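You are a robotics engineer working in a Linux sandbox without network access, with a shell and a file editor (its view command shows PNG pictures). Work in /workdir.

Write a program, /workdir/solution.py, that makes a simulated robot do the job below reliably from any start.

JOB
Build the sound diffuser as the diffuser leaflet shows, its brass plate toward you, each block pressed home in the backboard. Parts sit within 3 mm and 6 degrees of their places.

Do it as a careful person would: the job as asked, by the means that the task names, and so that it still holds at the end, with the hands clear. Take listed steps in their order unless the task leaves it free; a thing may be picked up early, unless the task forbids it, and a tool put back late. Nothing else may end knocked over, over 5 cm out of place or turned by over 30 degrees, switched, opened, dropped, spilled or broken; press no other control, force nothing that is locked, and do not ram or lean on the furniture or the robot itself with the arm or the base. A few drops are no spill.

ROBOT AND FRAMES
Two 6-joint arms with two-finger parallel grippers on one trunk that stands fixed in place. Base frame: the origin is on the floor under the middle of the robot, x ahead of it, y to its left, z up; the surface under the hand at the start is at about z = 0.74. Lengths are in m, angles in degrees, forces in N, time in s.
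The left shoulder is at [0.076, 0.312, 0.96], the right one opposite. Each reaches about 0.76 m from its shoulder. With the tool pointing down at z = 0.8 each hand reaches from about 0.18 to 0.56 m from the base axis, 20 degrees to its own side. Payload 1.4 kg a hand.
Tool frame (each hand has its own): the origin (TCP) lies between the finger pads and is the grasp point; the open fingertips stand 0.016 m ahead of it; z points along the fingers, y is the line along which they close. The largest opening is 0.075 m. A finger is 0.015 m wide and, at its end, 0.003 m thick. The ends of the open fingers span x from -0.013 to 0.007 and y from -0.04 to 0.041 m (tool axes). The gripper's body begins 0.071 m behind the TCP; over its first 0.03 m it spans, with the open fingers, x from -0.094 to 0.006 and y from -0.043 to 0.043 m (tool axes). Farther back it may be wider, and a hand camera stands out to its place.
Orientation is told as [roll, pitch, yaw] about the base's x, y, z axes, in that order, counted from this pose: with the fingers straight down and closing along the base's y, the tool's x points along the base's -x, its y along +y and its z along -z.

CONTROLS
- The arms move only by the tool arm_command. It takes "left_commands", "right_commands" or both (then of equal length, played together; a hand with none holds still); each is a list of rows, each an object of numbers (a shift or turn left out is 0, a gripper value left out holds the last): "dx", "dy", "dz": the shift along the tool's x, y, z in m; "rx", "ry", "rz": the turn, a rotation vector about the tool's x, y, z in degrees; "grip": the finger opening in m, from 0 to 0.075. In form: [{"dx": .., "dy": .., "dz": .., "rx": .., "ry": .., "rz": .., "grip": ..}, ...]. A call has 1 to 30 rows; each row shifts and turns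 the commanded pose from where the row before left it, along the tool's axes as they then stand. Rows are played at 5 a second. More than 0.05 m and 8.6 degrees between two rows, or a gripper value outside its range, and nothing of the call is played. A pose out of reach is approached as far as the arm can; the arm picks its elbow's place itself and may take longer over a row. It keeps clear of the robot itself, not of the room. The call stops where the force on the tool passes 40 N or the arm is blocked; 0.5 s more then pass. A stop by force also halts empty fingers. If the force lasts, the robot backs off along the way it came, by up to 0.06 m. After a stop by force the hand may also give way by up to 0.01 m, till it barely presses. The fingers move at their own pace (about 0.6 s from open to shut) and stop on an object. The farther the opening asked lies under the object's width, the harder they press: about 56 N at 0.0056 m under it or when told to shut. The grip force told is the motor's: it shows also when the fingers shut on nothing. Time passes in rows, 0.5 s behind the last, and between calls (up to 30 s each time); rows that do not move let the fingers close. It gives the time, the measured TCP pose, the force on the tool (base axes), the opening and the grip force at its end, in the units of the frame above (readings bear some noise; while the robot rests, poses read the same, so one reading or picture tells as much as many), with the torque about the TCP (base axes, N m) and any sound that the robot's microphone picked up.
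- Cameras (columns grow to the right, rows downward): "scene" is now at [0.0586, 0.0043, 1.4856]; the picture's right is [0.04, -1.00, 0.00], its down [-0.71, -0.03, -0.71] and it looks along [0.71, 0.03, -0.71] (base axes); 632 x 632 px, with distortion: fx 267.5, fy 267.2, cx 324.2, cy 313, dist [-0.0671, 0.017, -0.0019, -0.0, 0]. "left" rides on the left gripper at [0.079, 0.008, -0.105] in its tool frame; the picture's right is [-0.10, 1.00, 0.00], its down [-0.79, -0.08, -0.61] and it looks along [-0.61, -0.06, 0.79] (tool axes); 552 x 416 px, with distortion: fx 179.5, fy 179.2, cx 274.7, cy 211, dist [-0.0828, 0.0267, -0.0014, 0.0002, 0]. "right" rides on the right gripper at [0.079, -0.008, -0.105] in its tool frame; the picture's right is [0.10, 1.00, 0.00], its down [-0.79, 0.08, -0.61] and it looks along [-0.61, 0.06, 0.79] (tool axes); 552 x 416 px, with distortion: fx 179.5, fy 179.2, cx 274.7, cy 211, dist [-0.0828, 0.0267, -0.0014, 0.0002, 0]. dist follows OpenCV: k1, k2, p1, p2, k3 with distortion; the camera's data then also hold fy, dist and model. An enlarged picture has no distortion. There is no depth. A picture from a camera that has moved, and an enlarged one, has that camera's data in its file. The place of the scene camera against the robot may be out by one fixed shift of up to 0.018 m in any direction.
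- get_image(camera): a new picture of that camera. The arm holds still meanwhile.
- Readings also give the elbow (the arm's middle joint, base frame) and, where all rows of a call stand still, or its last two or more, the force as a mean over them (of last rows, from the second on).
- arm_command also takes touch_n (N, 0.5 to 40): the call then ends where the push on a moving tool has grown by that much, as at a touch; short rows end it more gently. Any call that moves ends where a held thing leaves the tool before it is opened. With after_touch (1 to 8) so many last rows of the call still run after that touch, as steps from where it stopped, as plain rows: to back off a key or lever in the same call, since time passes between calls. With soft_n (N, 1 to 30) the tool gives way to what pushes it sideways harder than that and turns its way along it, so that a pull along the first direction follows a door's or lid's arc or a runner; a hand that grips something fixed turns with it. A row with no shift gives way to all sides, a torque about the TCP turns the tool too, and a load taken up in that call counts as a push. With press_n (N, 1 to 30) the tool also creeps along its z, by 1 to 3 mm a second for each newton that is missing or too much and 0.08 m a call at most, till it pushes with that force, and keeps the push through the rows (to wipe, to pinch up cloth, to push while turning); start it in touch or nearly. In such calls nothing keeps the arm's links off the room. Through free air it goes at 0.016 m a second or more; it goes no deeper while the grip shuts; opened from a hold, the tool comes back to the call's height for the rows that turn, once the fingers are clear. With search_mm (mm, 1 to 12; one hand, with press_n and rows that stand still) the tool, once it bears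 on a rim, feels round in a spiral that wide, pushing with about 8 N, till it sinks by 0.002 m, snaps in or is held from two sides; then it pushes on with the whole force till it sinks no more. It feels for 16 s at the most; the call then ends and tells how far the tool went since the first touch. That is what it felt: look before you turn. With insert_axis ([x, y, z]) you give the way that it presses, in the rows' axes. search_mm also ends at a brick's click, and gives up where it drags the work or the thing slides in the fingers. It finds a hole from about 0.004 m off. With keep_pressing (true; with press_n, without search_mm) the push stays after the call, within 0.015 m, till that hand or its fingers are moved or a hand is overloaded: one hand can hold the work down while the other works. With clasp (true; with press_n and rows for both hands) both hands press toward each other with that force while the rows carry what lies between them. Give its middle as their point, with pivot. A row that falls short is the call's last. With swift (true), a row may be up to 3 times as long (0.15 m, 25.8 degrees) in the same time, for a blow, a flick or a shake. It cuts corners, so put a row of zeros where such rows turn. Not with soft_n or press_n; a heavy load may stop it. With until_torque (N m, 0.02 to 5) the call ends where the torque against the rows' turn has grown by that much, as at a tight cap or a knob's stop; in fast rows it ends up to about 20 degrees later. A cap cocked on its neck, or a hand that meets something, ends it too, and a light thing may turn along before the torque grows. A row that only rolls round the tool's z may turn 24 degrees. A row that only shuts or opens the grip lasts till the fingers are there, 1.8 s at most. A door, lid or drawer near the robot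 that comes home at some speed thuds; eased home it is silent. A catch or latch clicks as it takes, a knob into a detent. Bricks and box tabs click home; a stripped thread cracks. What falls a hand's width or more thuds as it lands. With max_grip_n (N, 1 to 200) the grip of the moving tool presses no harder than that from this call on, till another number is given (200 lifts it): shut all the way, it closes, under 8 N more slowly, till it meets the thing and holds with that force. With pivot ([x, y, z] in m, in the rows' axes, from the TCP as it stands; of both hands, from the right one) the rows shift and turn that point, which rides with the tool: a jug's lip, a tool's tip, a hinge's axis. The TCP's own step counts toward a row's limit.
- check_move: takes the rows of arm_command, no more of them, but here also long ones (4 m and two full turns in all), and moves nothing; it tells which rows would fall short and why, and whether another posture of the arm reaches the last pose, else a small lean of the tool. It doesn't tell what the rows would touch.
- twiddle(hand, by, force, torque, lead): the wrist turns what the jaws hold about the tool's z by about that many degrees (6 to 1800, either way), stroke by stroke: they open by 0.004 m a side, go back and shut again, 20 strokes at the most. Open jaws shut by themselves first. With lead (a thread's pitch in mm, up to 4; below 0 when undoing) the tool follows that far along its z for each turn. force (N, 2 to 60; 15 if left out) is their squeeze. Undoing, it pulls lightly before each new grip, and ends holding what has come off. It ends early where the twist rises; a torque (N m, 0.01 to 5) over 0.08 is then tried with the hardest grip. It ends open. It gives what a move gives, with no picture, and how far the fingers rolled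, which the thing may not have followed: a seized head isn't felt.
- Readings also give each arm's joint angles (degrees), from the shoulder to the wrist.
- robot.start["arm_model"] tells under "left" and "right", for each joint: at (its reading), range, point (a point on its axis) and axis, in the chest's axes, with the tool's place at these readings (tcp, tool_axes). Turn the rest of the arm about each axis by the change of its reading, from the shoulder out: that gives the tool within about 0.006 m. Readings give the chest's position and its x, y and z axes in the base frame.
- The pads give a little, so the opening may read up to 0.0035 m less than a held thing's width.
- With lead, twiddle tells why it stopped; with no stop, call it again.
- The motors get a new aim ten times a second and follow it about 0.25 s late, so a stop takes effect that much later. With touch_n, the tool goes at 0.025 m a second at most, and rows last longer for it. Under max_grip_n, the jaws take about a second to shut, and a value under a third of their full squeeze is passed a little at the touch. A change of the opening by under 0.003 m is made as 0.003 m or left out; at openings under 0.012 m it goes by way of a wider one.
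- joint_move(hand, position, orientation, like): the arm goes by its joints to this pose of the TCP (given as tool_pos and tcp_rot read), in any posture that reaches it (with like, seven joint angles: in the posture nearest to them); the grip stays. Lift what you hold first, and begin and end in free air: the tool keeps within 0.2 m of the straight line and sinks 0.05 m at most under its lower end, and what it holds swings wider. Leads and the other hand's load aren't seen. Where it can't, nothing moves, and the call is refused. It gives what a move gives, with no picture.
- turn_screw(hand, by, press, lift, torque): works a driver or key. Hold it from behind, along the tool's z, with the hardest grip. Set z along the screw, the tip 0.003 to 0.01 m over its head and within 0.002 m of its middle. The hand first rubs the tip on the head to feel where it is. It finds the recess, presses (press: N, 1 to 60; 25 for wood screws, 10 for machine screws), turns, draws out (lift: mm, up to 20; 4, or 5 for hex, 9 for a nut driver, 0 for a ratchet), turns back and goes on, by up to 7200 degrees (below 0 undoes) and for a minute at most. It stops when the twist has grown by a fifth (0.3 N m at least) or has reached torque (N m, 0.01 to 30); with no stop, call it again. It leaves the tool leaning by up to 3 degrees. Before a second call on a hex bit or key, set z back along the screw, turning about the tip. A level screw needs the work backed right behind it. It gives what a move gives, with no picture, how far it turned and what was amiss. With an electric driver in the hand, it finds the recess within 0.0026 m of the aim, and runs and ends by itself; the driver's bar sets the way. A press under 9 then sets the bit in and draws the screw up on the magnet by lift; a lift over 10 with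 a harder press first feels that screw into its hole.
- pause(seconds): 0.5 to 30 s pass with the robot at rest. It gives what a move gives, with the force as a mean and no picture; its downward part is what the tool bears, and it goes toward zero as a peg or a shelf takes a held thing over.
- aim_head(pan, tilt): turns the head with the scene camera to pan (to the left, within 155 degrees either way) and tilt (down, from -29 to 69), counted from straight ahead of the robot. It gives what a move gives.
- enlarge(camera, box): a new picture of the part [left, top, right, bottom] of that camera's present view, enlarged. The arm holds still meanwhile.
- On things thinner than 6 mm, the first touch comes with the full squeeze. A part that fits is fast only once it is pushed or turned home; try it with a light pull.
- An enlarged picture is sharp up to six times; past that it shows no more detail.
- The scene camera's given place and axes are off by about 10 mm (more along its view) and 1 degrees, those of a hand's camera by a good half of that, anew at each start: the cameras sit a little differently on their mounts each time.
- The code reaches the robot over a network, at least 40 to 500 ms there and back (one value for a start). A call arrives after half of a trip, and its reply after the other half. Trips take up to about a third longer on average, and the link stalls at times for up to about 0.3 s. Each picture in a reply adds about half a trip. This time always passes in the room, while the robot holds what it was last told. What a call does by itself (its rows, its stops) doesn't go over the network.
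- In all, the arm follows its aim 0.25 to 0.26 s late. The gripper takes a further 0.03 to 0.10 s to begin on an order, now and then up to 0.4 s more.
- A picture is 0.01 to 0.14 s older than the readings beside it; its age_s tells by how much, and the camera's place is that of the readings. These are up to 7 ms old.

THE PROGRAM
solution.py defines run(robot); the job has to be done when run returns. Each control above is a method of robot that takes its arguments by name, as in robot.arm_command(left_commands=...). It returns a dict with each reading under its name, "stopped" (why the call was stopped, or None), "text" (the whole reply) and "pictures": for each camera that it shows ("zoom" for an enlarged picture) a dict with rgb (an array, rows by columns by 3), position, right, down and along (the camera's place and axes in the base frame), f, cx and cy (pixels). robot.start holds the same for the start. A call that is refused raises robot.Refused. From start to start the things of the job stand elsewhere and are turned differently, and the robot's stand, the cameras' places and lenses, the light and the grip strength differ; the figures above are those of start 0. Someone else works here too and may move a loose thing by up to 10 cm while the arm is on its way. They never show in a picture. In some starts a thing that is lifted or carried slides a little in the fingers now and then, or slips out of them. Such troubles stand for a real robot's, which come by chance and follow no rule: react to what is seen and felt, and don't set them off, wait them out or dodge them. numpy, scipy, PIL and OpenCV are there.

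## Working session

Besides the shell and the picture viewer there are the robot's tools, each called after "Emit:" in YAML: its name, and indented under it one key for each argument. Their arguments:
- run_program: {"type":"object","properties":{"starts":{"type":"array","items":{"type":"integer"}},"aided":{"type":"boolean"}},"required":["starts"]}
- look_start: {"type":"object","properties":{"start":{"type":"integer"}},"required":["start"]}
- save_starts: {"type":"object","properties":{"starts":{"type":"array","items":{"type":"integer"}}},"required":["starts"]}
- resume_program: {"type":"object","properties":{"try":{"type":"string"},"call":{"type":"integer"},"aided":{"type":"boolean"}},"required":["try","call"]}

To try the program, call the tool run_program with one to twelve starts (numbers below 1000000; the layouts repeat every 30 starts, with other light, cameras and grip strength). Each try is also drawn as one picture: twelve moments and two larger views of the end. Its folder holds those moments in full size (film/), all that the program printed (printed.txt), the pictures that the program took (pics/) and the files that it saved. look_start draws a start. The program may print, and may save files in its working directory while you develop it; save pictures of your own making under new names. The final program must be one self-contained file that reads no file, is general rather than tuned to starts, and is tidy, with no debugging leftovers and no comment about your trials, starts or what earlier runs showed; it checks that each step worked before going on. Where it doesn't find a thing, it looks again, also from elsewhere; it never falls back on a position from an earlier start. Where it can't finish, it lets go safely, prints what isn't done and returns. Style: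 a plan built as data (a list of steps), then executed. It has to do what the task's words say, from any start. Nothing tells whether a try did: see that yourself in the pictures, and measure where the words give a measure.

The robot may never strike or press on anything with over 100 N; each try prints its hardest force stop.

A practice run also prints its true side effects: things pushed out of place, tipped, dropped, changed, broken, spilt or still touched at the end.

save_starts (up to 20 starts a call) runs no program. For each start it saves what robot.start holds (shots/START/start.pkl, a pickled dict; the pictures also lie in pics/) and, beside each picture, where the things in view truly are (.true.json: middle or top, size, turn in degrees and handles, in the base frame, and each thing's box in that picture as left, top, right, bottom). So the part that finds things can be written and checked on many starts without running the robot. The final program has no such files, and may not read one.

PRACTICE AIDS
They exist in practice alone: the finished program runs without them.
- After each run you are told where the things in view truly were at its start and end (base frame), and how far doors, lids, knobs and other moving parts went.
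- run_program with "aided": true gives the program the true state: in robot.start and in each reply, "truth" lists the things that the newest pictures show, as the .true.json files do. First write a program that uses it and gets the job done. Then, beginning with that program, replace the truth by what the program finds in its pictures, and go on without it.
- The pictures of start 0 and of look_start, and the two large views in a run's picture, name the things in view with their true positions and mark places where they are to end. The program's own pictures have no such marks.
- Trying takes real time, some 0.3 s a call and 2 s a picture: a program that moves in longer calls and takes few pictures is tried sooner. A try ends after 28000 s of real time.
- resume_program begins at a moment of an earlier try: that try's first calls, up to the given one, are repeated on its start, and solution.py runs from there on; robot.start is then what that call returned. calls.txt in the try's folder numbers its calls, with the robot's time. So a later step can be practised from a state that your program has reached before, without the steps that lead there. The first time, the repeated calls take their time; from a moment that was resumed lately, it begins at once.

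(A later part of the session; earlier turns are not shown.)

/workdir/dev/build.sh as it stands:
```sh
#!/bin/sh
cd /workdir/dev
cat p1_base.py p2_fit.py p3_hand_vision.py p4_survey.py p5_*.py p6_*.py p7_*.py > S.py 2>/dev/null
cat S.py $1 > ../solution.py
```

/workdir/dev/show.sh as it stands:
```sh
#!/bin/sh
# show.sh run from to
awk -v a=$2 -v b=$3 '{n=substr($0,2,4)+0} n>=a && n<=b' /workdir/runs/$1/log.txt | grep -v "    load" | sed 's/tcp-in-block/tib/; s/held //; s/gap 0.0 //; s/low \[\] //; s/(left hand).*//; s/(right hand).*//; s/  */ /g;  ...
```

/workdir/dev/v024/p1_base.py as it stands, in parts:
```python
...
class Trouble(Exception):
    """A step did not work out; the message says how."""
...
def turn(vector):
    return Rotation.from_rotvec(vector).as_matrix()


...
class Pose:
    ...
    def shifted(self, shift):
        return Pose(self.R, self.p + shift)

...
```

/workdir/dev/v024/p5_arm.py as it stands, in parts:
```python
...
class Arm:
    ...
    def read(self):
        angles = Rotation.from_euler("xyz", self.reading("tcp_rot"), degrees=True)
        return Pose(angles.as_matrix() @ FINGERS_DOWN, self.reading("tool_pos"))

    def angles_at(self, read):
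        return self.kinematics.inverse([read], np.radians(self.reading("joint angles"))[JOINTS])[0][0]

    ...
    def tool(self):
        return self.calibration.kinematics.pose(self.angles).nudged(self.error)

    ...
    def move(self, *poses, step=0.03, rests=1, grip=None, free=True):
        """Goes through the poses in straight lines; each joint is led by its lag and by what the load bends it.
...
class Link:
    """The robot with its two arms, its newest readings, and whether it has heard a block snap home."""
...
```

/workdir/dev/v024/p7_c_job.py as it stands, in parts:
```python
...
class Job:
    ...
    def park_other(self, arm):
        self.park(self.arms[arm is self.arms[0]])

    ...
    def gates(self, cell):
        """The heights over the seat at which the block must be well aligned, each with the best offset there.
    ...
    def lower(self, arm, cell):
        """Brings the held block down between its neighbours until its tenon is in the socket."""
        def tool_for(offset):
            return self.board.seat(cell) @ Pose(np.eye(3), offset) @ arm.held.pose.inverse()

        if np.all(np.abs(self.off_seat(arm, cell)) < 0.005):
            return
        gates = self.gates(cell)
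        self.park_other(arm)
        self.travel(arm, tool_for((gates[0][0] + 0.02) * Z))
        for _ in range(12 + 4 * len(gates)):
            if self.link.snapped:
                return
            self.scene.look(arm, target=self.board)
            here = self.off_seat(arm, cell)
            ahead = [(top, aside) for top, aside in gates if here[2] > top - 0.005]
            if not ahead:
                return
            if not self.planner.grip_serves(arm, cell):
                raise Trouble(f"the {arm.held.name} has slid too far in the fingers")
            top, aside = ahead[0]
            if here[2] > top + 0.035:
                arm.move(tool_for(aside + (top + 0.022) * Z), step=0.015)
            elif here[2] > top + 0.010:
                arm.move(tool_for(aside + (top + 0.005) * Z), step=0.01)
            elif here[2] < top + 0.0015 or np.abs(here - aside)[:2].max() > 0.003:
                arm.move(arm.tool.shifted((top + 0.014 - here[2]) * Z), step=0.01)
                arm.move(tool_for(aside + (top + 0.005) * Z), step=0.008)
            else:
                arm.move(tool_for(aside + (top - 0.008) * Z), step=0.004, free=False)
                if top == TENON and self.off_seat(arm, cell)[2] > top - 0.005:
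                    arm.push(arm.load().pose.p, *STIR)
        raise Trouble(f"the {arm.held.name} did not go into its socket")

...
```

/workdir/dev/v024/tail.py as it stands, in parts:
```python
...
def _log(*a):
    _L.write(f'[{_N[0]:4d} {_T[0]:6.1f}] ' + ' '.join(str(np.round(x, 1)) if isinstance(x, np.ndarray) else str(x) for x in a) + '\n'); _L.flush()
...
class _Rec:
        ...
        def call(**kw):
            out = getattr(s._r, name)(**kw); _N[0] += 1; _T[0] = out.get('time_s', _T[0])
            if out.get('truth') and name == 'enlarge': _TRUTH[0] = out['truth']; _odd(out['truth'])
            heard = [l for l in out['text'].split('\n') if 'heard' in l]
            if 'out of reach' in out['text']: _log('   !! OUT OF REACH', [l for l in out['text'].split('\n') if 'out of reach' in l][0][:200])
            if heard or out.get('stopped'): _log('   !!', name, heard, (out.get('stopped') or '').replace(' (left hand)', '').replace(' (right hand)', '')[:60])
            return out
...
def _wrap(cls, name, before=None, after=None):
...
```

```bash
cd /workdir; dev/show.sh 024_start4 305 366 175 | grep -v ODD
```

```text
[305 484.6] look right 0.3s sup 0.89 n 419 err [12.6 -8.6 2.1] [-0.1 -0.4 0.6] off [0.6 0.2 43.7] rot [0.3 -0.3 0.1] tib [-5.3 -0. 73.8]
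[306 486.6] move right 1 to [472.3 -76.3 875.8] miss [0.1 0.6 -0.7] F [0.1 0.3 -0.2] gap 0.0393 off [-1.9 0.5 29.3] rot [-0.1 0.2 -0. ] tib [-5.3 -0. 73.8]
[307 486.6] look right 0.2s sup 0.89 n 409 err [14.3 -11.2 2. ] [-0.1 -0.3 0.2] off [-0.1 -1.1 28.9] rot [-0.1 -0. 0.1] tib [-5.2 0. 73.8]
[308 488.9] move right 1 to [472.3 -76.2 862.8] miss [0.9 0.5 0.3] F [-0.2 0.7 -0.9] gap 0.0393 off [-0.8 0.5 17.3] rot [0. 0. 0.] tib [-5.2 0. 73.8]
[309 488.9] look right 0.2s sup 0.88 n 399 err [14.5 -11.5 1.7] [-0.2 -0.3 0.2] off [-0.3 0.4 17. ] rot [0. -0. 0.1] tib [-5.2 -0. 73.8]
[310 491.2] move right 1 to [472.7 -76.2 849.8] miss [0.8 0.5 0.4] F [0.4 -0.3 -0.4] gap 0.0393 off [-0.5 0.4 4.4] rot [-0.1 0. 0.2] tib [-5.2 -0. 73.8]
[311 491.2] look right 0.2s sup 0.87 n 394 err [15. -11.2 1.9] [-0.2 -0.2 0.2] off [-0.5 0.3 5.3] rot [-0.3 -0.5 0. ] tib [-4.4 -0.1 73.2]
[311 491.2] press
[312 494.7] !! arm_command ['heard: snap'] 
[312 494.7] push 4 [0.4 0.2 -4. ] F [-1.3 0. 8.2] T [0.7 -0.2 0.1] off [-0.9 -0.1 0.4] rot [-0.2 -0.3 -0.2] tib [-4.4 -0.1 73.2]
[313 495.9] push 1 [0. 0. 0.] F [-1.4 0.5 1.3] T [1.1 -1. 0.4] off [0.8 -0.2 1.8] rot [-0.2 -0.6 -0.4] tib [-4.4 -0.1 73.2]
[314 496.8] grip 0.052 0.0524 0.0 F [-0.5 0. 0.1]
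[314 496.8] choose ('extra tall', (0, 2)) 0.3s left ('e', 607, 223, 762, 3) yaw 3 slant 40 z [0.64, 0.03, -0.77] tib [-5. 0. 90.] open 0.052 cost 5.0 near None
[314 496.8] pick
[315 498.4] move right 1 to [475. -76.3 897. ] miss [6.9 2.9 7.6] F [0.9 -0.8 0.3] gap 0.0524 
[316 501.9] move right 4 to [300. -400. 1000.] miss [-1. -0.1 3.4] F [-0.6 0.3 -1.1] gap 0.0524 
[317 505.1] move left 4 to [601.8 222.6 909.7] miss [-0.1 -0.2 0.8] F [-2.8 1.4 -0.2] gap 0.0524 
[318 505.1] look left 0.2s sup 0.97 n 88 err [16. -7. -0.] [0. -0.4 0.2] 
[319 507.0] move left 1 to [601.8 223.3 887.7] miss [-0.1 2. -0.7] F [-0.1 -0.5 0.8] gap 0.0524 
[320 507.0] look left 0.2s sup 0.95 n 105 err [15.4 -9.9 0.8] [0.1 -0.5 -0. ] 
[321 509.2] move left 1 to [602. 223.2 853. ] miss [0.4 -1.4 1.8] F [0.8 -0.4 0.3] gap 0.0524 
[322 510.9] grip 0.0 0.0394 55.5 F [-1.2 -0.3 6. ]
[322 510.9] lower
[323 512.3] move left 1 to [603.7 222. 868.9] miss [-1.1 0.7 -4.1] F [-0.1 -1.2 -2.5] gap 0.0394 off [4.720e+01 1.708e+02 -1.000e-01] rot [0. 0.3 1.7] tib [-3.3 0. 92.9]
[324 516.3] move left 5 to [559.3 -32.7 940.6] miss [-2.3 -2.3 -0.7] F [-2.2 2.5 -2.1] gap 0.0394 off [-2.5 -2.3 75. ] rot [-0. 0.1 -0.6] tib [-3.3 0. 92.9]
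[325 516.3] look left 0.2s sup 0.88 n 251 err [16.2 -4.1 -4.6] [0.1 0. -0.2] off [-2.5 2.1 71.3] rot [1. -0.5 -0.5] tib [-2.2 0.2 93.8]
[326 517.9] move left 1 to [559.8 -31.4 920.8] miss [-2.3 0.7 -6.7] F [3.3 -2.8 0.1] gap 0.0394 off [-4. 3.3 48.3] rot [0.9 0.7 0.1] tib [-2.2 0.2 93.8]
[327 517.9] look left 0.2s sup 0.88 n 308 err [14.3 -7. -6.3] [0.3 0.1 -0.3] off [-4.3 -1.2 48.9] rot [0.8 0.9 -0.1] tib [-2.6 0.3 93.8]
[328 519.7] move left 1 to [557.2 -35. 929.8] miss [-0.6 -0. -1.7] F [-3.7 2.7 -2.1] gap 0.0394 off [-5.2 -1.2 62.3] rot [0.8 1. -0.2] tib [-2.6 0.3 93.8]
[329 521.0] move left 1 to [559.5 -31.2 920.8] miss [1.3 -1.5 6.6] F [3. -2.6 0.3] gap 0.0394 off [1.9 -1.1 61.6] rot [-0.5 -0.7 0.2] tib [-2.6 0.3 93.8]
[330 521.0] look left 0.2s sup 0.90 n 247 err [16.1 -7.8 -1.9] [-0.1 -0.2 -0.2] off [3.8 -2.5 64.6] rot [-0.8 -1. 0.3] tib [-2.4 0.3 93.8]
[331 523.3] move left 1 to [559.6 -31.3 920.8] miss [0.2 -1.1 -4.6] F [-3.2 2.8 -1.4] gap 0.0394 off [-0.1 0.1 50.4] rot [-0. -0.1 -0.2] tib [-2.4 0.3 93.8]
[332 523.3] look left 0.2s sup 0.88 n 310 err [15.6 -7.1 -2.4] [0.2 -0.1 -0.2] off [-0.8 1.4 50.1] rot [0.4 0.3 -0.1] tib [-2.6 0.3 93.7]
[333 525.3] move left 1 to [559.6 -31.7 929.8] miss [0.2 0.2 5. ] F [-3.5 3.3 -1.6] gap 0.0394 off [-0.1 1.2 69. ] rot [0.2 -0. -0.1] tib [-2.6 0.3 93.7]
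[334 526.7] move left 1 to [559.4 -31.2 920.7] miss [-0.2 0.5 -3.2] F [2.8 -2.5 -0.9] gap 0.0394 off [-0.8 2.2 51.8] rot [0.3 0.1 -0.1] tib [-2.6 0.3 93.7]
[335 526.7] look left 0.2s sup 0.88 n 313 err [14.7 -7. -4.7] [0.2 0. -0.2] off [-1.8 1.7 50.3] rot [0.3 0.4 -0.1] tib [-2.5 0.3 93.7]
[336 528.5] move left 1 to [558.9 -31.2 929.7] miss [0.8 -0.9 3.8] F [-3.5 3.1 -2.6] gap 0.0394 off [-0.3 0.2 67.9] rot [-0.1 -0.1 -0.1] tib [-2.5 0.3 93.7]
[337 530.0] move left 1 to [559.6 -31.3 920.7] miss [-1. 0.4 -3.8] F [1.2 -1.7 -0.7] gap 0.0394 off [-2. 2. 51.2] rot [0.3 0.3 -0.1] tib [-2.5 0.3 93.7]
[338 530.0] LOAD 0.93 tib change [-0. 0. 5.4] [0.6 -1.2 -0.3]
[338 530.0] look left 0.2s sup 0.87 n 302 err [15. -6.9 -4.1] [0.1 -0. -0.2] off [0.6 0.7 46.6] rot [-0.4 -0.8 -0.2] tib [-2.5 0.3 99.2]
[339 531.7] move left 1 to [559.3 -31.1 935.1] miss [-0.2 -0.3 0.8] F [-3.3 3.2 -2.1] gap 0.0394 off [1. -0. 64.8] rot [-0.7 -1.1 -0.2] tib [-2.5 0.3 99.2]
[340 533.0] move left 1 to [559.5 -31.2 926.2] miss [-1.1 0.7 1.1] F [-3.1 3. -1.3] gap 0.0394 off [-1.6 2.1 56.1] rot [0.1 -0. -0.1] tib [-2.5 0.3 99.2]
[341 533.0] look left 0.2s sup 0.88 n 262 err [14. -5.9 -2.4] [0.1 -0.2 -0.2] off [-1.8 2.8 58.7] rot [-0.1 -0.3 -0.2] tib [-2.2 0.2 99.2]
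[342 535.9] move left 1 to [559.8 -31.4 913.2] miss [-0.6 0.1 -8.6] F [1. -0.9 -0.5] gap 0.0394 off [-1.5 1.9 33.4] rot [0.3 0.3 0. ] tib [-2.2 0.2 99.2]
[343 535.9] look left 0.2s sup 0.87 n 328 err [14.3 -5.8 -2.6] [0.2 -0.1 -0.2] off [-1. 1.7 34.1] rot [0.3 0.5 -0. ] tib [-2.2 0.2 99. ]
[344 537.8] move left 1 to [559.8 -32.6 888. ] miss [-1.7 -0.6 -4.4] F [3.3 -3. -0.3] gap 0.0394 off [-3. -0. 12.6] rot [0.3 0.5 -0.1] tib [-2.2 0.2 99. ]
[345 537.8] look left 0.2s sup 0.86 n 350 err [16.8 -4.7 -4.2] [0.2 -0. 0.1] off [-0.5 0.5 11.9] rot [0.2 0.7 0. ] tib [-2.1 0.2 99. ]
[346 539.8] move left 1 to [561.1 -32.3 897. ] miss [1.4 0.3 6.6] F [-1.5 1.8 -0.9] gap 0.0394 off [2.5 -0.2 32.7] rot [-0.4 -0.2 0.3] tib [-2.1 0.2 99. ]
[347 541.1] move left 1 to [559.1 -32.5 888. ] miss [-0.4 -1.1 -3.6] F [2.6 -3. -0.7] gap 0.0394 off [-2.4 -1. 13.4] rot [0.1 0.4 0. ] tib [-2.1 0.2 99. ]
[348 541.1] look left 0.2s sup 0.86 n 349 err [17.1 -4.7 -3.7] [0.2 -0. 0.2] off [-1.1 1.4 10.4] rot [0.4 0.5 0.1] tib [-2.2 0.4 99. ]
[349 542.8] move left 1 to [560.1 -31.7 897. ] miss [1.3 0.1 7.5] F [-2.8 1.8 -1.5] gap 0.0394 off [1.6 0.8 33.5] rot [0. -0.3 0.2] tib [-2.2 0.4 99. ]
[350 544.3] move left 1 to [559. -32.4 888. ] miss [-0.4 1.7 6.3] F [2.4 -1.8 2.1] gap 0.0394 off [-1.2 2.1 23.3] rot [0.2 -0.3 0.1] tib [-2.2 0.4 99. ]
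[351 544.3] look left 0.2s sup 0.86 n 332 err [16.9 -4.3 -2.7] [0.2 -0.1 0.3] off [-0.8 2.6 25. ] rot [0.1 -0.3 0.1] tib [-2.2 0.3 99. ]
[352 546.1] move left 1 to [558.9 -30. 910. ] miss [0.5 -0.5 3.5] F [-3.8 2. -2.3] gap 0.0394 off [0.7 1.1 42.5] rot [-0.5 -0.9 0.1] tib [-2.2 0.3 99. ]
[353 547.4] move left 1 to [559.8 -32.4 901. ] miss [-1.1 0.9 0.7] F [-3.2 3.8 -1.6] gap 0.0394 off [-1.7 1.2 30.7] rot [0.2 0.1 -0.1] tib [-2.2 0.3 99. ]
[354 547.4] look left 0.2s sup 0.86 n 324 err [17.3 -4.2 -1.1] [0.1 -0.2 0.2] off [-0.6 1.2 33.2] rot [0. -0.1 -0.3] tib [-2. 0.3 98.9]
[355 550.3] move left 1 to [560. -32.5 887.9] miss [-1. 0.3 -2. ] F [-0.6 0.4 0.5] gap 0.0394 off [-1.9 0.6 15. ] rot [0.2 0.3 -0.3] tib [-2. 0.3 98.9]
[356 550.3] look left 0.2s sup 0.87 n 340 err [17.7 -3.8 -0.5] [0.2 -0.2 0.2] off [-1.6 0.8 16.4] rot [0.3 0.5 -0.2] tib [-2. 0.3 98.9]
[357 552.6] move left 1 to [559.2 -32.4 874.9] miss [1.3 0.6 -0.9] F [3. -2.8 0.7] gap 0.0394 off [0.5 0.5 3.1] rot [-0.1 -0.3 0.1] tib [-2. 0.3 98.9]
[358 552.6] LOAD 0.69 tib change [-1.7 0.1 1.5] [-0.1 3.6 0.2]
[358 552.6] look left 0.2s sup 0.85 n 347 err [17.5 -4.7 -3. ] [0.2 -0. 0.2] off [-4.3 -0.1 -0.2] rot [0.2 3.6 0. ] tib [-3.7 0.4 100.4]
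[358 552.6] press
[359 557.4] !! arm_command ['heard: snap'] 
[359 557.4] push 4 [0.4 -0.3 -4. ] F [-3.4 4.1 3.3] T [-3.9 -3.2 -1.6] off [-8. 0.4 -7.6] rot [0.2 4.4 0.2] tib [-3.7 0.4 100.4]
[360 558.6] push 1 [0. 0. 0.] F [-2. 1.4 0.3] T [-2. -1.8 -1.1] off [-6.6 0.6 -4.5] rot [0.3 4.2 0.3] tib [-3.7 0.4 100.4]
[361 559.8] grip 0.052 0.0524 0.1 F [1.6 -1.4 -0.2]
[361 559.8] choose ('extra tall', (1, 1)) 0.2s left ('e', 527, 221, 762, 6) yaw 6 slant 35 z [0.57, 0.06, -0.82] tib [-5. 0. 90.] open 0.052 cost 2.9 near None
[361 559.8] pick
[362 561.1] move left 1 to [559.3 -32.7 903.4] miss [3.5 -1.1 4.1] F [-3.1 2. -0.8] gap 0.0524 
[363 563.7] move left 3 to [522.1 220.6 909.7] miss [0.9 3.1 -0.9] F [1.4 -1.6 -0.7] gap 0.0524 
[364 563.7] look left 0.1s sup 0.95 n 176 err [14.6 -9.4 -0. ] [0.1 -0.6 0.5] 
[365 566.0] move left 1 to [521.6 221.1 887.7] miss [-2.2 0.1 -4.6] F [-1.1 -0.1 0.7] gap 0.0524 
[366 566.0] look left 0.1s sup 0.94 n 177 err [14.2 -10.5 1.8] [0.1 -0.9 0.5] 
```

```bash
cd /workdir; dev/show.sh 024_start18 426 498 175 | grep -v "ODD\|check"
```

```text
[426 720.1] grip 0.052 0.0525 0.1 F [0.4 -0.6 0.1]
[426 720.1] choose ('extra tall', (1, 1)) 0.2s left ('e', 346, 437, 752, 1) yaw 1 slant 35 z [0.57, 0.01, -0.82] tib [-5. 0. 98.] open 0.052 cost 2.7 near None
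[426 720.1] pick
[427 721.8] move left 1 to [539.4 -40.9 903.5] miss [3.9 -2. 4.6] F [0.2 -0.6 0.2] gap 0.0525 
[428 726.2] move left 7 to [341.5 436.8 899.7] miss [-0.5 -0.1 -2.8] F [-1.2 -1. -1.7] gap 0.0525 
[429 726.2] look left 0.1s sup 0.94 n 84 err [12.4 -15.9 -6.4] [0.1 -0.4 0.1] 
[430 728.1] move left 1 to [341.4 436.8 877.7] miss [-2.3 -0.7 -3. ] F [0.7 -0.2 1.1] gap 0.0525 
[431 728.1] look left 0.1s sup 0.93 n 88 err [12.7 -16.5 -6.4] [0.1 -0.3 0.1] 
[432 730.2] move left 1 to [341.5 436.7 851. ] miss [-0.7 -1.1 -1.6] F [-0.2 -0.4 0.9] gap 0.0525 
[433 731.9] grip 0.0 0.0393 51.0 F [-0.4 0.3 1.7]
[433 731.9] lower
[434 733.1] move left 1 to [341.4 436.8 863.4] miss [4. 1. 4.4] F [0.3 -0.1 -1.8] gap 0.0393 off [-110. 395.7 -1.4] rot [0.4 -1.1 -0.6] tib [-5.1 -0. 97.4]
[435 738.9] move left 5 to [4.995e+02 6.000e-01 9.951e+02] miss [-1.6 -2. 1. ] F [-2. 2.2 -2.6] gap 0.0393 off [-1.2 -2.6 126.7] rot [-0.4 -0.2 -0.4] tib [-5.1 -0. 97.4]
[436 738.9] look left 0.2s sup 0.87 n 242 err [12.2 -13.5 -6.7] [-0.1 -0.6 -0.5] off [-3.2 -1.1 126.6] rot [-0.1 0.3 -0.7] tib [-4.2 0.3 97.4]
[437 740.7] move left 1 to [5.011e+02 9.000e-01 9.664e+02] miss [-1.4 1.4 -1.6] F [2.7 -2.2 -0.2] gap 0.0393 off [-1.6 2.2 95.4] rot [0.5 0.5 0.2] tib [-4.2 0.3 97.4]
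[438 740.7] look left 0.2s sup 0.87 n 267 err [10.3 -15.5 -7.3] [0.2 -0.3 -0.6] off [-0.9 -1.7 97.2] rot [0.2 0.8 -0. ] tib [-4.7 0.4 97.2]
[439 742.7] move left 1 to [500.6 1. 949.2] miss [-0.8 -0.3 -1.5] F [2.9 -3.1 -0.1] gap 0.0393 off [-0.5 -0.2 78.5] rot [0.1 0.2 -0. ] tib [-4.7 0.4 97.2]
[440 742.7] look left 0.3s sup 0.87 n 245 err [10.7 -15.9 -8.5] [0.1 -0.2 -0.6] off [-1. -1.5 79. ] rot [-0.2 0.9 0.1] tib [-3.8 0.3 97.1]
[441 745.2] move left 1 to [5.015e+02 9.000e-01 9.361e+02] miss [-0.6 -2.1 -0.5] F [1.7 -1.7 -0.8] gap 0.0393 off [0.3 -2. 66.5] rot [0.1 -0.1 -0.5] tib [-3.8 0.3 97.1]
[442 745.2] look left 0.2s sup 0.88 n 244 err [12.2 -13.4 -8.1] [0.1 -0.2 -0.3] off [3.9 0.2 67.5] rot [-0. -0.7 -0.1] tib [-4.3 0.3 97.1]
[443 747.8] move left 1 to [5.010e+02 -3.000e-01 9.241e+02] miss [0.3 -0.3 1.6] F [0.1 0.2 -0.9] gap 0.0393 off [1.3 -1.8 56.6] rot [-0.2 -0.2 -0. ] tib [-4.3 0.3 97.1]
[444 747.8] look left 0.2s sup 0.88 n 278 err [13. -12.4 -5.2] [0.2 -0.3 -0.3] off [3.7 -0.3 58.2] rot [-0.2 -0.5 -0. ] tib [-4.3 0.2 97.1]
[445 750.2] move left 1 to [5.010e+02 -4.000e-01 9.111e+02] miss [0.2 0.4 1. ] F [-0.3 0.7 -0.7] gap 0.0393 off [1.4 -1.2 43. ] rot [-0.2 -0.3 0.1] tib [-4.3 0.2 97.1]
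[446 750.2] look left 0.2s sup 0.88 n 298 err [13.2 -12.3 -5. ] [0.1 -0.4 -0.3] off [1.9 -1.9 43.5] rot [-0.4 -0.5 0. ] tib [-4.1 0.3 97.1]
[447 752.2] move left 1 to [5.000e+02 -3.000e-01 8.991e+02] miss [0.9 0.5 1.9] F [1.1 -0.4 -0.5] gap 0.0393 off [1. -1.3 31.9] rot [-0.4 -0.4 0.2] tib [-4.1 0.3 97.1]
[448 752.2] look left 0.2s sup 0.88 n 297 err [11.7 -14.5 -5.2] [0.1 -0.3 -0.5] off [2. -2.3 33.7] rot [-0.2 -0.6 0. ] tib [-3.6 0.4 96.9]
[449 754.6] move left 1 to [5.005e+02 -1.000e-01 8.859e+02] miss [0.5 0.2 6.7] F [-1.5 -0.1 3. ] gap 0.0393 off [0.7 -1.3 23.7] rot [-0.1 -0.4 -0. ] tib [-3.6 0.4 96.9]
[450 754.6] look left 0.2s sup 0.88 n 309 err [11.4 -14.6 -4.7] [0.1 -0.3 -0.5] off [0.8 -1.5 24.8] rot [-0.1 -0.6 0. ] tib [-3.3 0.6 96.8]
[451 757.5] move left 1 to [5.010e+02 -2.000e-01 9.078e+02] miss [-0.7 -1.3 -0.6] F [-1.1 0.9 -2.5] gap 0.0393 off [-0.1 -2.8 38.4] rot [-0.1 -0.6 -0. ] tib [-3.3 0.6 96.8]
[452 759.8] move left 1 to [500.8 -0. 898.8] miss [0.1 0.9 -0.9] F [0.1 0.3 -0.6] gap 0.0393 off [0.2 -0.5 29.1] rot [-0.2 -0.4 0.2] tib [-3.3 0.6 96.8]
[453 759.8] look left 0.2s sup 0.88 n 305 err [11.2 -15.1 -5.6] [0.1 -0.3 -0.5] off [1.2 -1.8 30.2] rot [-0.1 -0.7 0. ] tib [-3.5 0.5 96.8]
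[454 762.2] move left 1 to [5.006e+02 -1.000e-01 8.858e+02] miss [0.8 -1. 6.7] F [-0.4 -0.4 2.5] gap 0.0393 off [1.5 -2.4 23.8] rot [-0.1 -0.7 0. ] tib [-3.5 0.5 96.8]
[455 762.2] look left 0.2s sup 0.88 n 313 err [11.1 -15. -4.9] [0.1 -0.3 -0.5] off [1.5 -2. 24.9] rot [0.1 -0.5 0.1] tib [-3.3 0.5 96.8]
[456 765.0] move left 1 to [5.019e+02 -9.000e-01 9.078e+02] miss [-0.9 -0.4 0. ] F [0.2 -0.4 -1.5] gap 0.0393 off [1.2 -2.3 39.1] rot [0.1 -0.9 0.1] tib [-3.3 0.5 96.8]
[457 767.1] move left 1 to [500.8 -0. 898.8] miss [0.9 0.1 2.7] F [-0.4 -0.7 0.5] gap 0.0393 off [1.3 -1.5 32.7] rot [-0.3 -0.5 0.1] tib [-3.3 0.5 96.8]
[458 767.1] look left 0.2s sup 0.88 n 298 err [11.3 -15. -4.9] [0.1 -0.3 -0.5] off [1.7 -2.6 34. ] rot [-0.1 -0.5 -0. ] tib [-3.7 0.5 96.9]
[459 769.5] move left 1 to [5.004e+02 -1.000e-01 8.859e+02] miss [-0.5 -0.6 2.4] F [0.1 -0.4 -0.4] gap 0.0393 off [-0.4 -2.2 19.4] rot [-0.2 -0.4 -0.1] tib [-3.7 0.5 96.9]
[460 769.5] look left 0.2s sup 0.88 n 319 err [11.2 -15. -4.9] [0.1 -0.3 -0.5] off [0. -2.3 19.9] rot [-0.2 -0.8 -0. ] tib [-2.9 0.6 96.6]
[461 771.9] move left 1 to [500.4 1.3 872.6] miss [-0.3 -1.2 6.3] F [-1.5 -0.1 4.4] gap 0.0393 off [-0.8 -1.3 10.3] rot [-0.1 -0.5 0.1] tib [-2.9 0.6 96.6]
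[462 777.3] push 6 [0. 0. -3.] F [0.8 -1. 4.1] T [-0.5 0.4 0.1] off [-5.9 -1.8 0.3] rot [0.1 0.4 -0.1] tib [-2.9 0.6 96.6]
[463 777.3] look left 0.2s sup 0.86 n 365 err [13.3 -13.5 -3.8] [0.1 -0.5 -0.4] off [1.3 -0.6 1.2] rot [0.1 -2.2 0. ] tib [-3.3 0.8 97.5]
[463 777.3] press
[464 781.3] !! arm_command ['heard: snap'] 
[464 781.3] push 4 [0.4 -0.3 -4. ] F [-0.3 0.6 6.8] T [1.3 0.9 0.8] off [2.3 -2. -1.6] rot [-0.1 -2.5 -0. ] tib [-3.3 0.8 97.5]
[465 782.6] push 1 [0. 0. 0.] F [0.4 -1.4 0.8] T [1. 1.4 0.5] off [4.4 -1.8 1.9] rot [-0.1 -3. 0. ] tib [-3.3 0.8 97.5]
[466 783.8] grip 0.052 0.0525 0.1 F [0.7 -0.9 -0.2]
[466 783.8] choose ('extra tall', (1, 4)) 0.1s right ('e', 504, -372, 762, 7) yaw 7 slant 25 z [0.42, 0.05, -0.91] tib [-5. 0. 90.] open 0.052 cost -0.6 near None
[466 783.8] pick
[467 785.4] move left 1 to [5.007e+02 -4.000e-01 9.037e+02] miss [1.7 -0.2 5. ] F [-1.2 -0.3 -1.1] gap 0.0525 
[468 789.2] move left 5 to [300. 400. 1000.] miss [-2.8 0.5 -3.2] F [-1. -1.1 -1.6] gap 0.0525 
[469 791.6] move right 3 to [498.7 -372.9 909.7] miss [-0.6 -0.8 -2.4] F [-2.4 -0.1 -0.3] gap 0.0522 
[470 791.6] look right 0.1s sup 0.95 n 118 err [-5.2 -10.2 3.2] [0.1 -0.4 -0.1] 
[471 793.5] move right 1 to [498.5 -372.6 887.7] miss [-2.4 -2.3 -3.8] F [-0.2 -0.1 0.5] gap 0.0522 
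[472 793.5] look right 0.1s sup 0.96 n 114 err [-4.8 -9.8 3.3] [0.1 -0.3 -0.2] 
[473 795.9] move right 1 to [498.6 -372.4 853. ] miss [-0.7 -0.4 -1.6] F [0. -1.2 0.3] gap 0.0522 
[474 797.6] grip 0.0 0.0396 51.4 F [-0.6 -1.3 3.3]
[474 797.6] lower
[475 798.8] move right 1 to [498.1 -372.8 865.3] miss [1.4 -0.2 -1.7] F [-0.1 -0.8 -1.7] gap 0.0396 off [0.3 -246.5 2.4] rot [0.3 -0.1 7.2] tib [-5.5 -0. 89.3]
[476 802.4] move right 4 to [499.1 -125.4 962. ] miss [-1.5 4.5 0.5] F [-3. -1.4 -2.9] gap 0.0396 off [-1.5 4.8 101.2] rot [0.1 -0. 0.7] tib [-5.5 -0. 89.3]
[477 802.4] look right 0.2s sup 0.91 n 292 err [-5.8 -7.8 1.1] [0.1 -0.3 0. ] off [-3.8 5.3 100.8] rot [0.4 -0.1 0.4] tib [-5.3 -0. 89.5]
[478 804.9] move right 1 to [497.6 -125.4 941.5] miss [-0.9 1.4 -0.2] F [-0.1 0.4 -0.2] gap 0.0396 off [-2.8 1.7 79.8] rot [0.2 0.1 0.1] tib [-5.3 -0. 89.5]
[479 804.9] look right 0.2s sup 0.91 n 296 err [-6.9 -6. 1.3] [0.1 -0.3 0.1] off [-4.5 3.4 80.5] rot [0.2 0.8 0. ] tib [-5.8 0. 89.3]
[480 807.2] move right 1 to [495.7 -122.2 950.3] miss [1.2 0.6 2.7] F [-2.5 -0.4 -0.8] gap 0.0396 off [-2.6 4.2 91.8] rot [0.3 0.4 0.1] tib [-5.8 0. 89.3]
[481 808.4] move right 1 to [497.2 -125.3 941.3] miss [-3. 0.5 -3. ] F [2.3 2.1 -0.4] gap 0.0396 off [-6.1 0.4 76.9] rot [-0.1 0.9 0.3] tib [-5.8 0. 89.3]
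[482 808.4] look right 0.2s sup 0.91 n 293 err [-7.3 -6.3 -0. ] [0. -0.1 0.1] off [-2.9 1.3 78.7] rot [0.2 -0.4 0.2] tib [-5.6 0.1 89.4]
[483 811.8] move right 1 to [497.4 -125.3 928.4] miss [-1.1 -0.2 0.7] F [-0.8 0.8 -0.3] gap 0.0396 off [-2.7 -0.7 67.7] rot [-0.3 -0.1 0. ] tib [-5.6 0.1 89.4]
[484 811.8] look right 0.2s sup 0.90 n 287 err [-6.8 -6.4 1.1] [0.1 -0.3 0.1] off [-2.1 -0.7 69.1] rot [-0.2 -0.3 -0.1] tib [-5.3 0.2 89.3]
[485 813.8] move right 1 to [498.9 -126.3 908.3] miss [-2.1 1. 0.9] F [0.7 -0.5 -0.9] gap 0.0396 off [-2.7 -0.2 47.9] rot [-0.1 0.1 0.2] tib [-5.3 0.2 89.3]
[486 813.8] look right 0.2s sup 0.90 n 297 err [-5.2 -9.7 0.9] [0. -0.3 -0.2] off [-2.9 -1. 47.9] rot [-0.1 -0. -0. ] tib [-5.4 0.2 89.1]
[487 815.9] move right 1 to [498.8 -126.3 891.1] miss [-0.7 -0.9 -0.5] F [0.1 0.3 0.3] gap 0.0396 off [-1.3 -2.1 29.5] rot [0. 0.1 -0.1] tib [-5.4 0.2 89.1]
[488 815.9] look right 0.2s sup 0.90 n 303 err [-6.1 -7.6 0.8] [0. -0.3 0.1] off [-1.1 0.4 29.9] rot [0.1 -0.3 0.2] tib [-5.4 0.2 89.2]
[489 818.3] move right 1 to [498.8 -126.4 878.2] miss [-0.7 1.1 1.4] F [-0.5 0.1 -0.1] gap 0.0396 off [-1.1 -0.2 18.4] rot [-0. -0. 0.2] tib [-5.4 0.2 89.2]
[490 818.3] look right 0.2s sup 0.88 n 312 err [-5.8 -7.3 1.3] [0. -0.3 0.1] off [-1.6 0. 17.8] rot [0. 0.2 0.2] tib [-5.4 0.2 89.1]
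[491 820.6] move right 1 to [498. -125.2 865.1] miss [-0.3 2.1 0.5] F [-0.2 -0.6 0.7] gap 0.0396 off [-1.3 2.2 4.5] rot [0.1 -0.2 0.1] tib [-5.4 0.2 89.1]
[492 820.6] look right 0.2s sup 0.86 n 312 err [-4.9 -9.5 0.9] [0.1 -0.1 -0.1] off [-1. -0. 4.2] rot [0.1 0.3 -0.2] tib [-5.4 0.2 89. ]
[492 820.6] press
[493 824.3] !! arm_command ['heard: snap'] 
[493 824.3] push 4 [0.4 0.2 -4. ] F [-2.2 -1.9 6. ] T [1. -2.1 1. ] off [-0.8 0.6 -1.5] rot [0.3 0.3 -0.3] tib [-5.4 0.2 89. ]
[494 825.5] push 1 [0. 0. 0.] F [-1. -1. 1.8] T [1.7 -1.5 0.8] off [0.5 0.2 0.1] rot [0.2 0. -0.4] tib [-5.4 0.2 89. ]
[495 826.7] grip 0.052 0.0516 0.1 F [0.1 -0.6 -0.9]
[496 828.0] move right 1 to [499.9 -125.6 904.2] miss [5.2 1.2 4.6] F [-1.1 -0.3 1. ] gap 0.0516 
[497 831.2] move right 4 to [300. -400. 1000.] miss [-0.7 0. 4.4] F [0.6 0.2 -1.6] gap 0.0516 
[498 831.2] PRINT The diffuser is built.
```

```bash
cd /workdir/dev; python3 - <<'E'
s=open('p7_c_job.py').read()
s=s.replace("""        gates = self.gates(cell)
        self.park_other(arm)""","""        gates, tried = self.gates(cell), None
        self.park_other(arm)""")
s=s.replace("""            elif here[2] < top + 0.0015 or np.abs(here - aside)[:2].max() > 0.003:
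                arm.move(arm.tool.shifted((top + 0.014 - here[2]) * Z), step=0.01)
                arm.move(tool_for(aside + (top + 0.005) * Z), step=0.008)
            else:
""","""            elif tried == top or np.abs(here - aside)[:2].max() > (0.003 if here[2] > top + 0.0015 else 0.002):
                arm.move(arm.tool.shifted((top + 0.016 - here[2]) * Z), step=0.01)
                arm.move(tool_for(aside + (top + 0.005) * Z), step=0.008)
                tried = None
            else:
                tried = top
""")
open('p7_c_job.py','w').write(s)
E
cat > x1.py <<'E'

_RNG = [None]; _DROP = {}
_play = Link.play
def _play2(link, arm, rows, may_stall=False):
    if _RNG[0] is None: _RNG[0] = np.random.default_rng(int(abs(link.robot.start['left_tool_pos'][0]) * 1e4) + 7); _DROP['left'] = 4
    if arm.held and _DROP.get('at') is not None:
        if _DROP['at'] < len(rows):
            rows = [dict(r) for r in rows[:_DROP['at'] + 1]] + [{'dz': 0.0}]; rows[-2]['grip'] = 0.055; _DROP['at'] = None; _DROP['left'] -= 1
            _log('INJECT drop'); link.readings = link.call('arm_command', **{arm.hand + '_commands': rows}); arm.angles = arm.angles_at(arm.read)
            for each in [arm]: each.aim = each.aim0
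            for r in rows: arm.aim = arm.aim @ Pose(turn(np.radians([r.get(k, 0) for k in ('rx', 'ry', 'rz')])), np.array([r.get(k, 0) for k in ('dx', 'dy', 'dz')]))
            raise Trouble('injected drop')
        _DROP['at'] -= len(rows)
    _play(link, arm, rows, may_stall)
Link.play = _play2
_wrap(Arm, 'move', before=lambda arm, *a, **k: setattr(arm, 'aim0', arm.aim))
def _arm_drop(r, dt, job, take):
    _DROP['at'] = int(_RNG[0].integers(2, 13)) if _DROP['left'] > 0 and _RNG[0].random() < 0.33 else None
_wrap(Job, 'pick', after=_arm_drop)
_wrap(Scene, 'look', before=lambda *a, **k: _DROP.__setitem__('at', None))
_wrap(Scene, 'check_load', before=lambda *a, **k: _DROP.__setitem__('at', None))
E
cat tail.py x1.py > e13.py; ./build.sh e13.py; cd ..; python3 -c "import solution"
```

```text
(no output)
```

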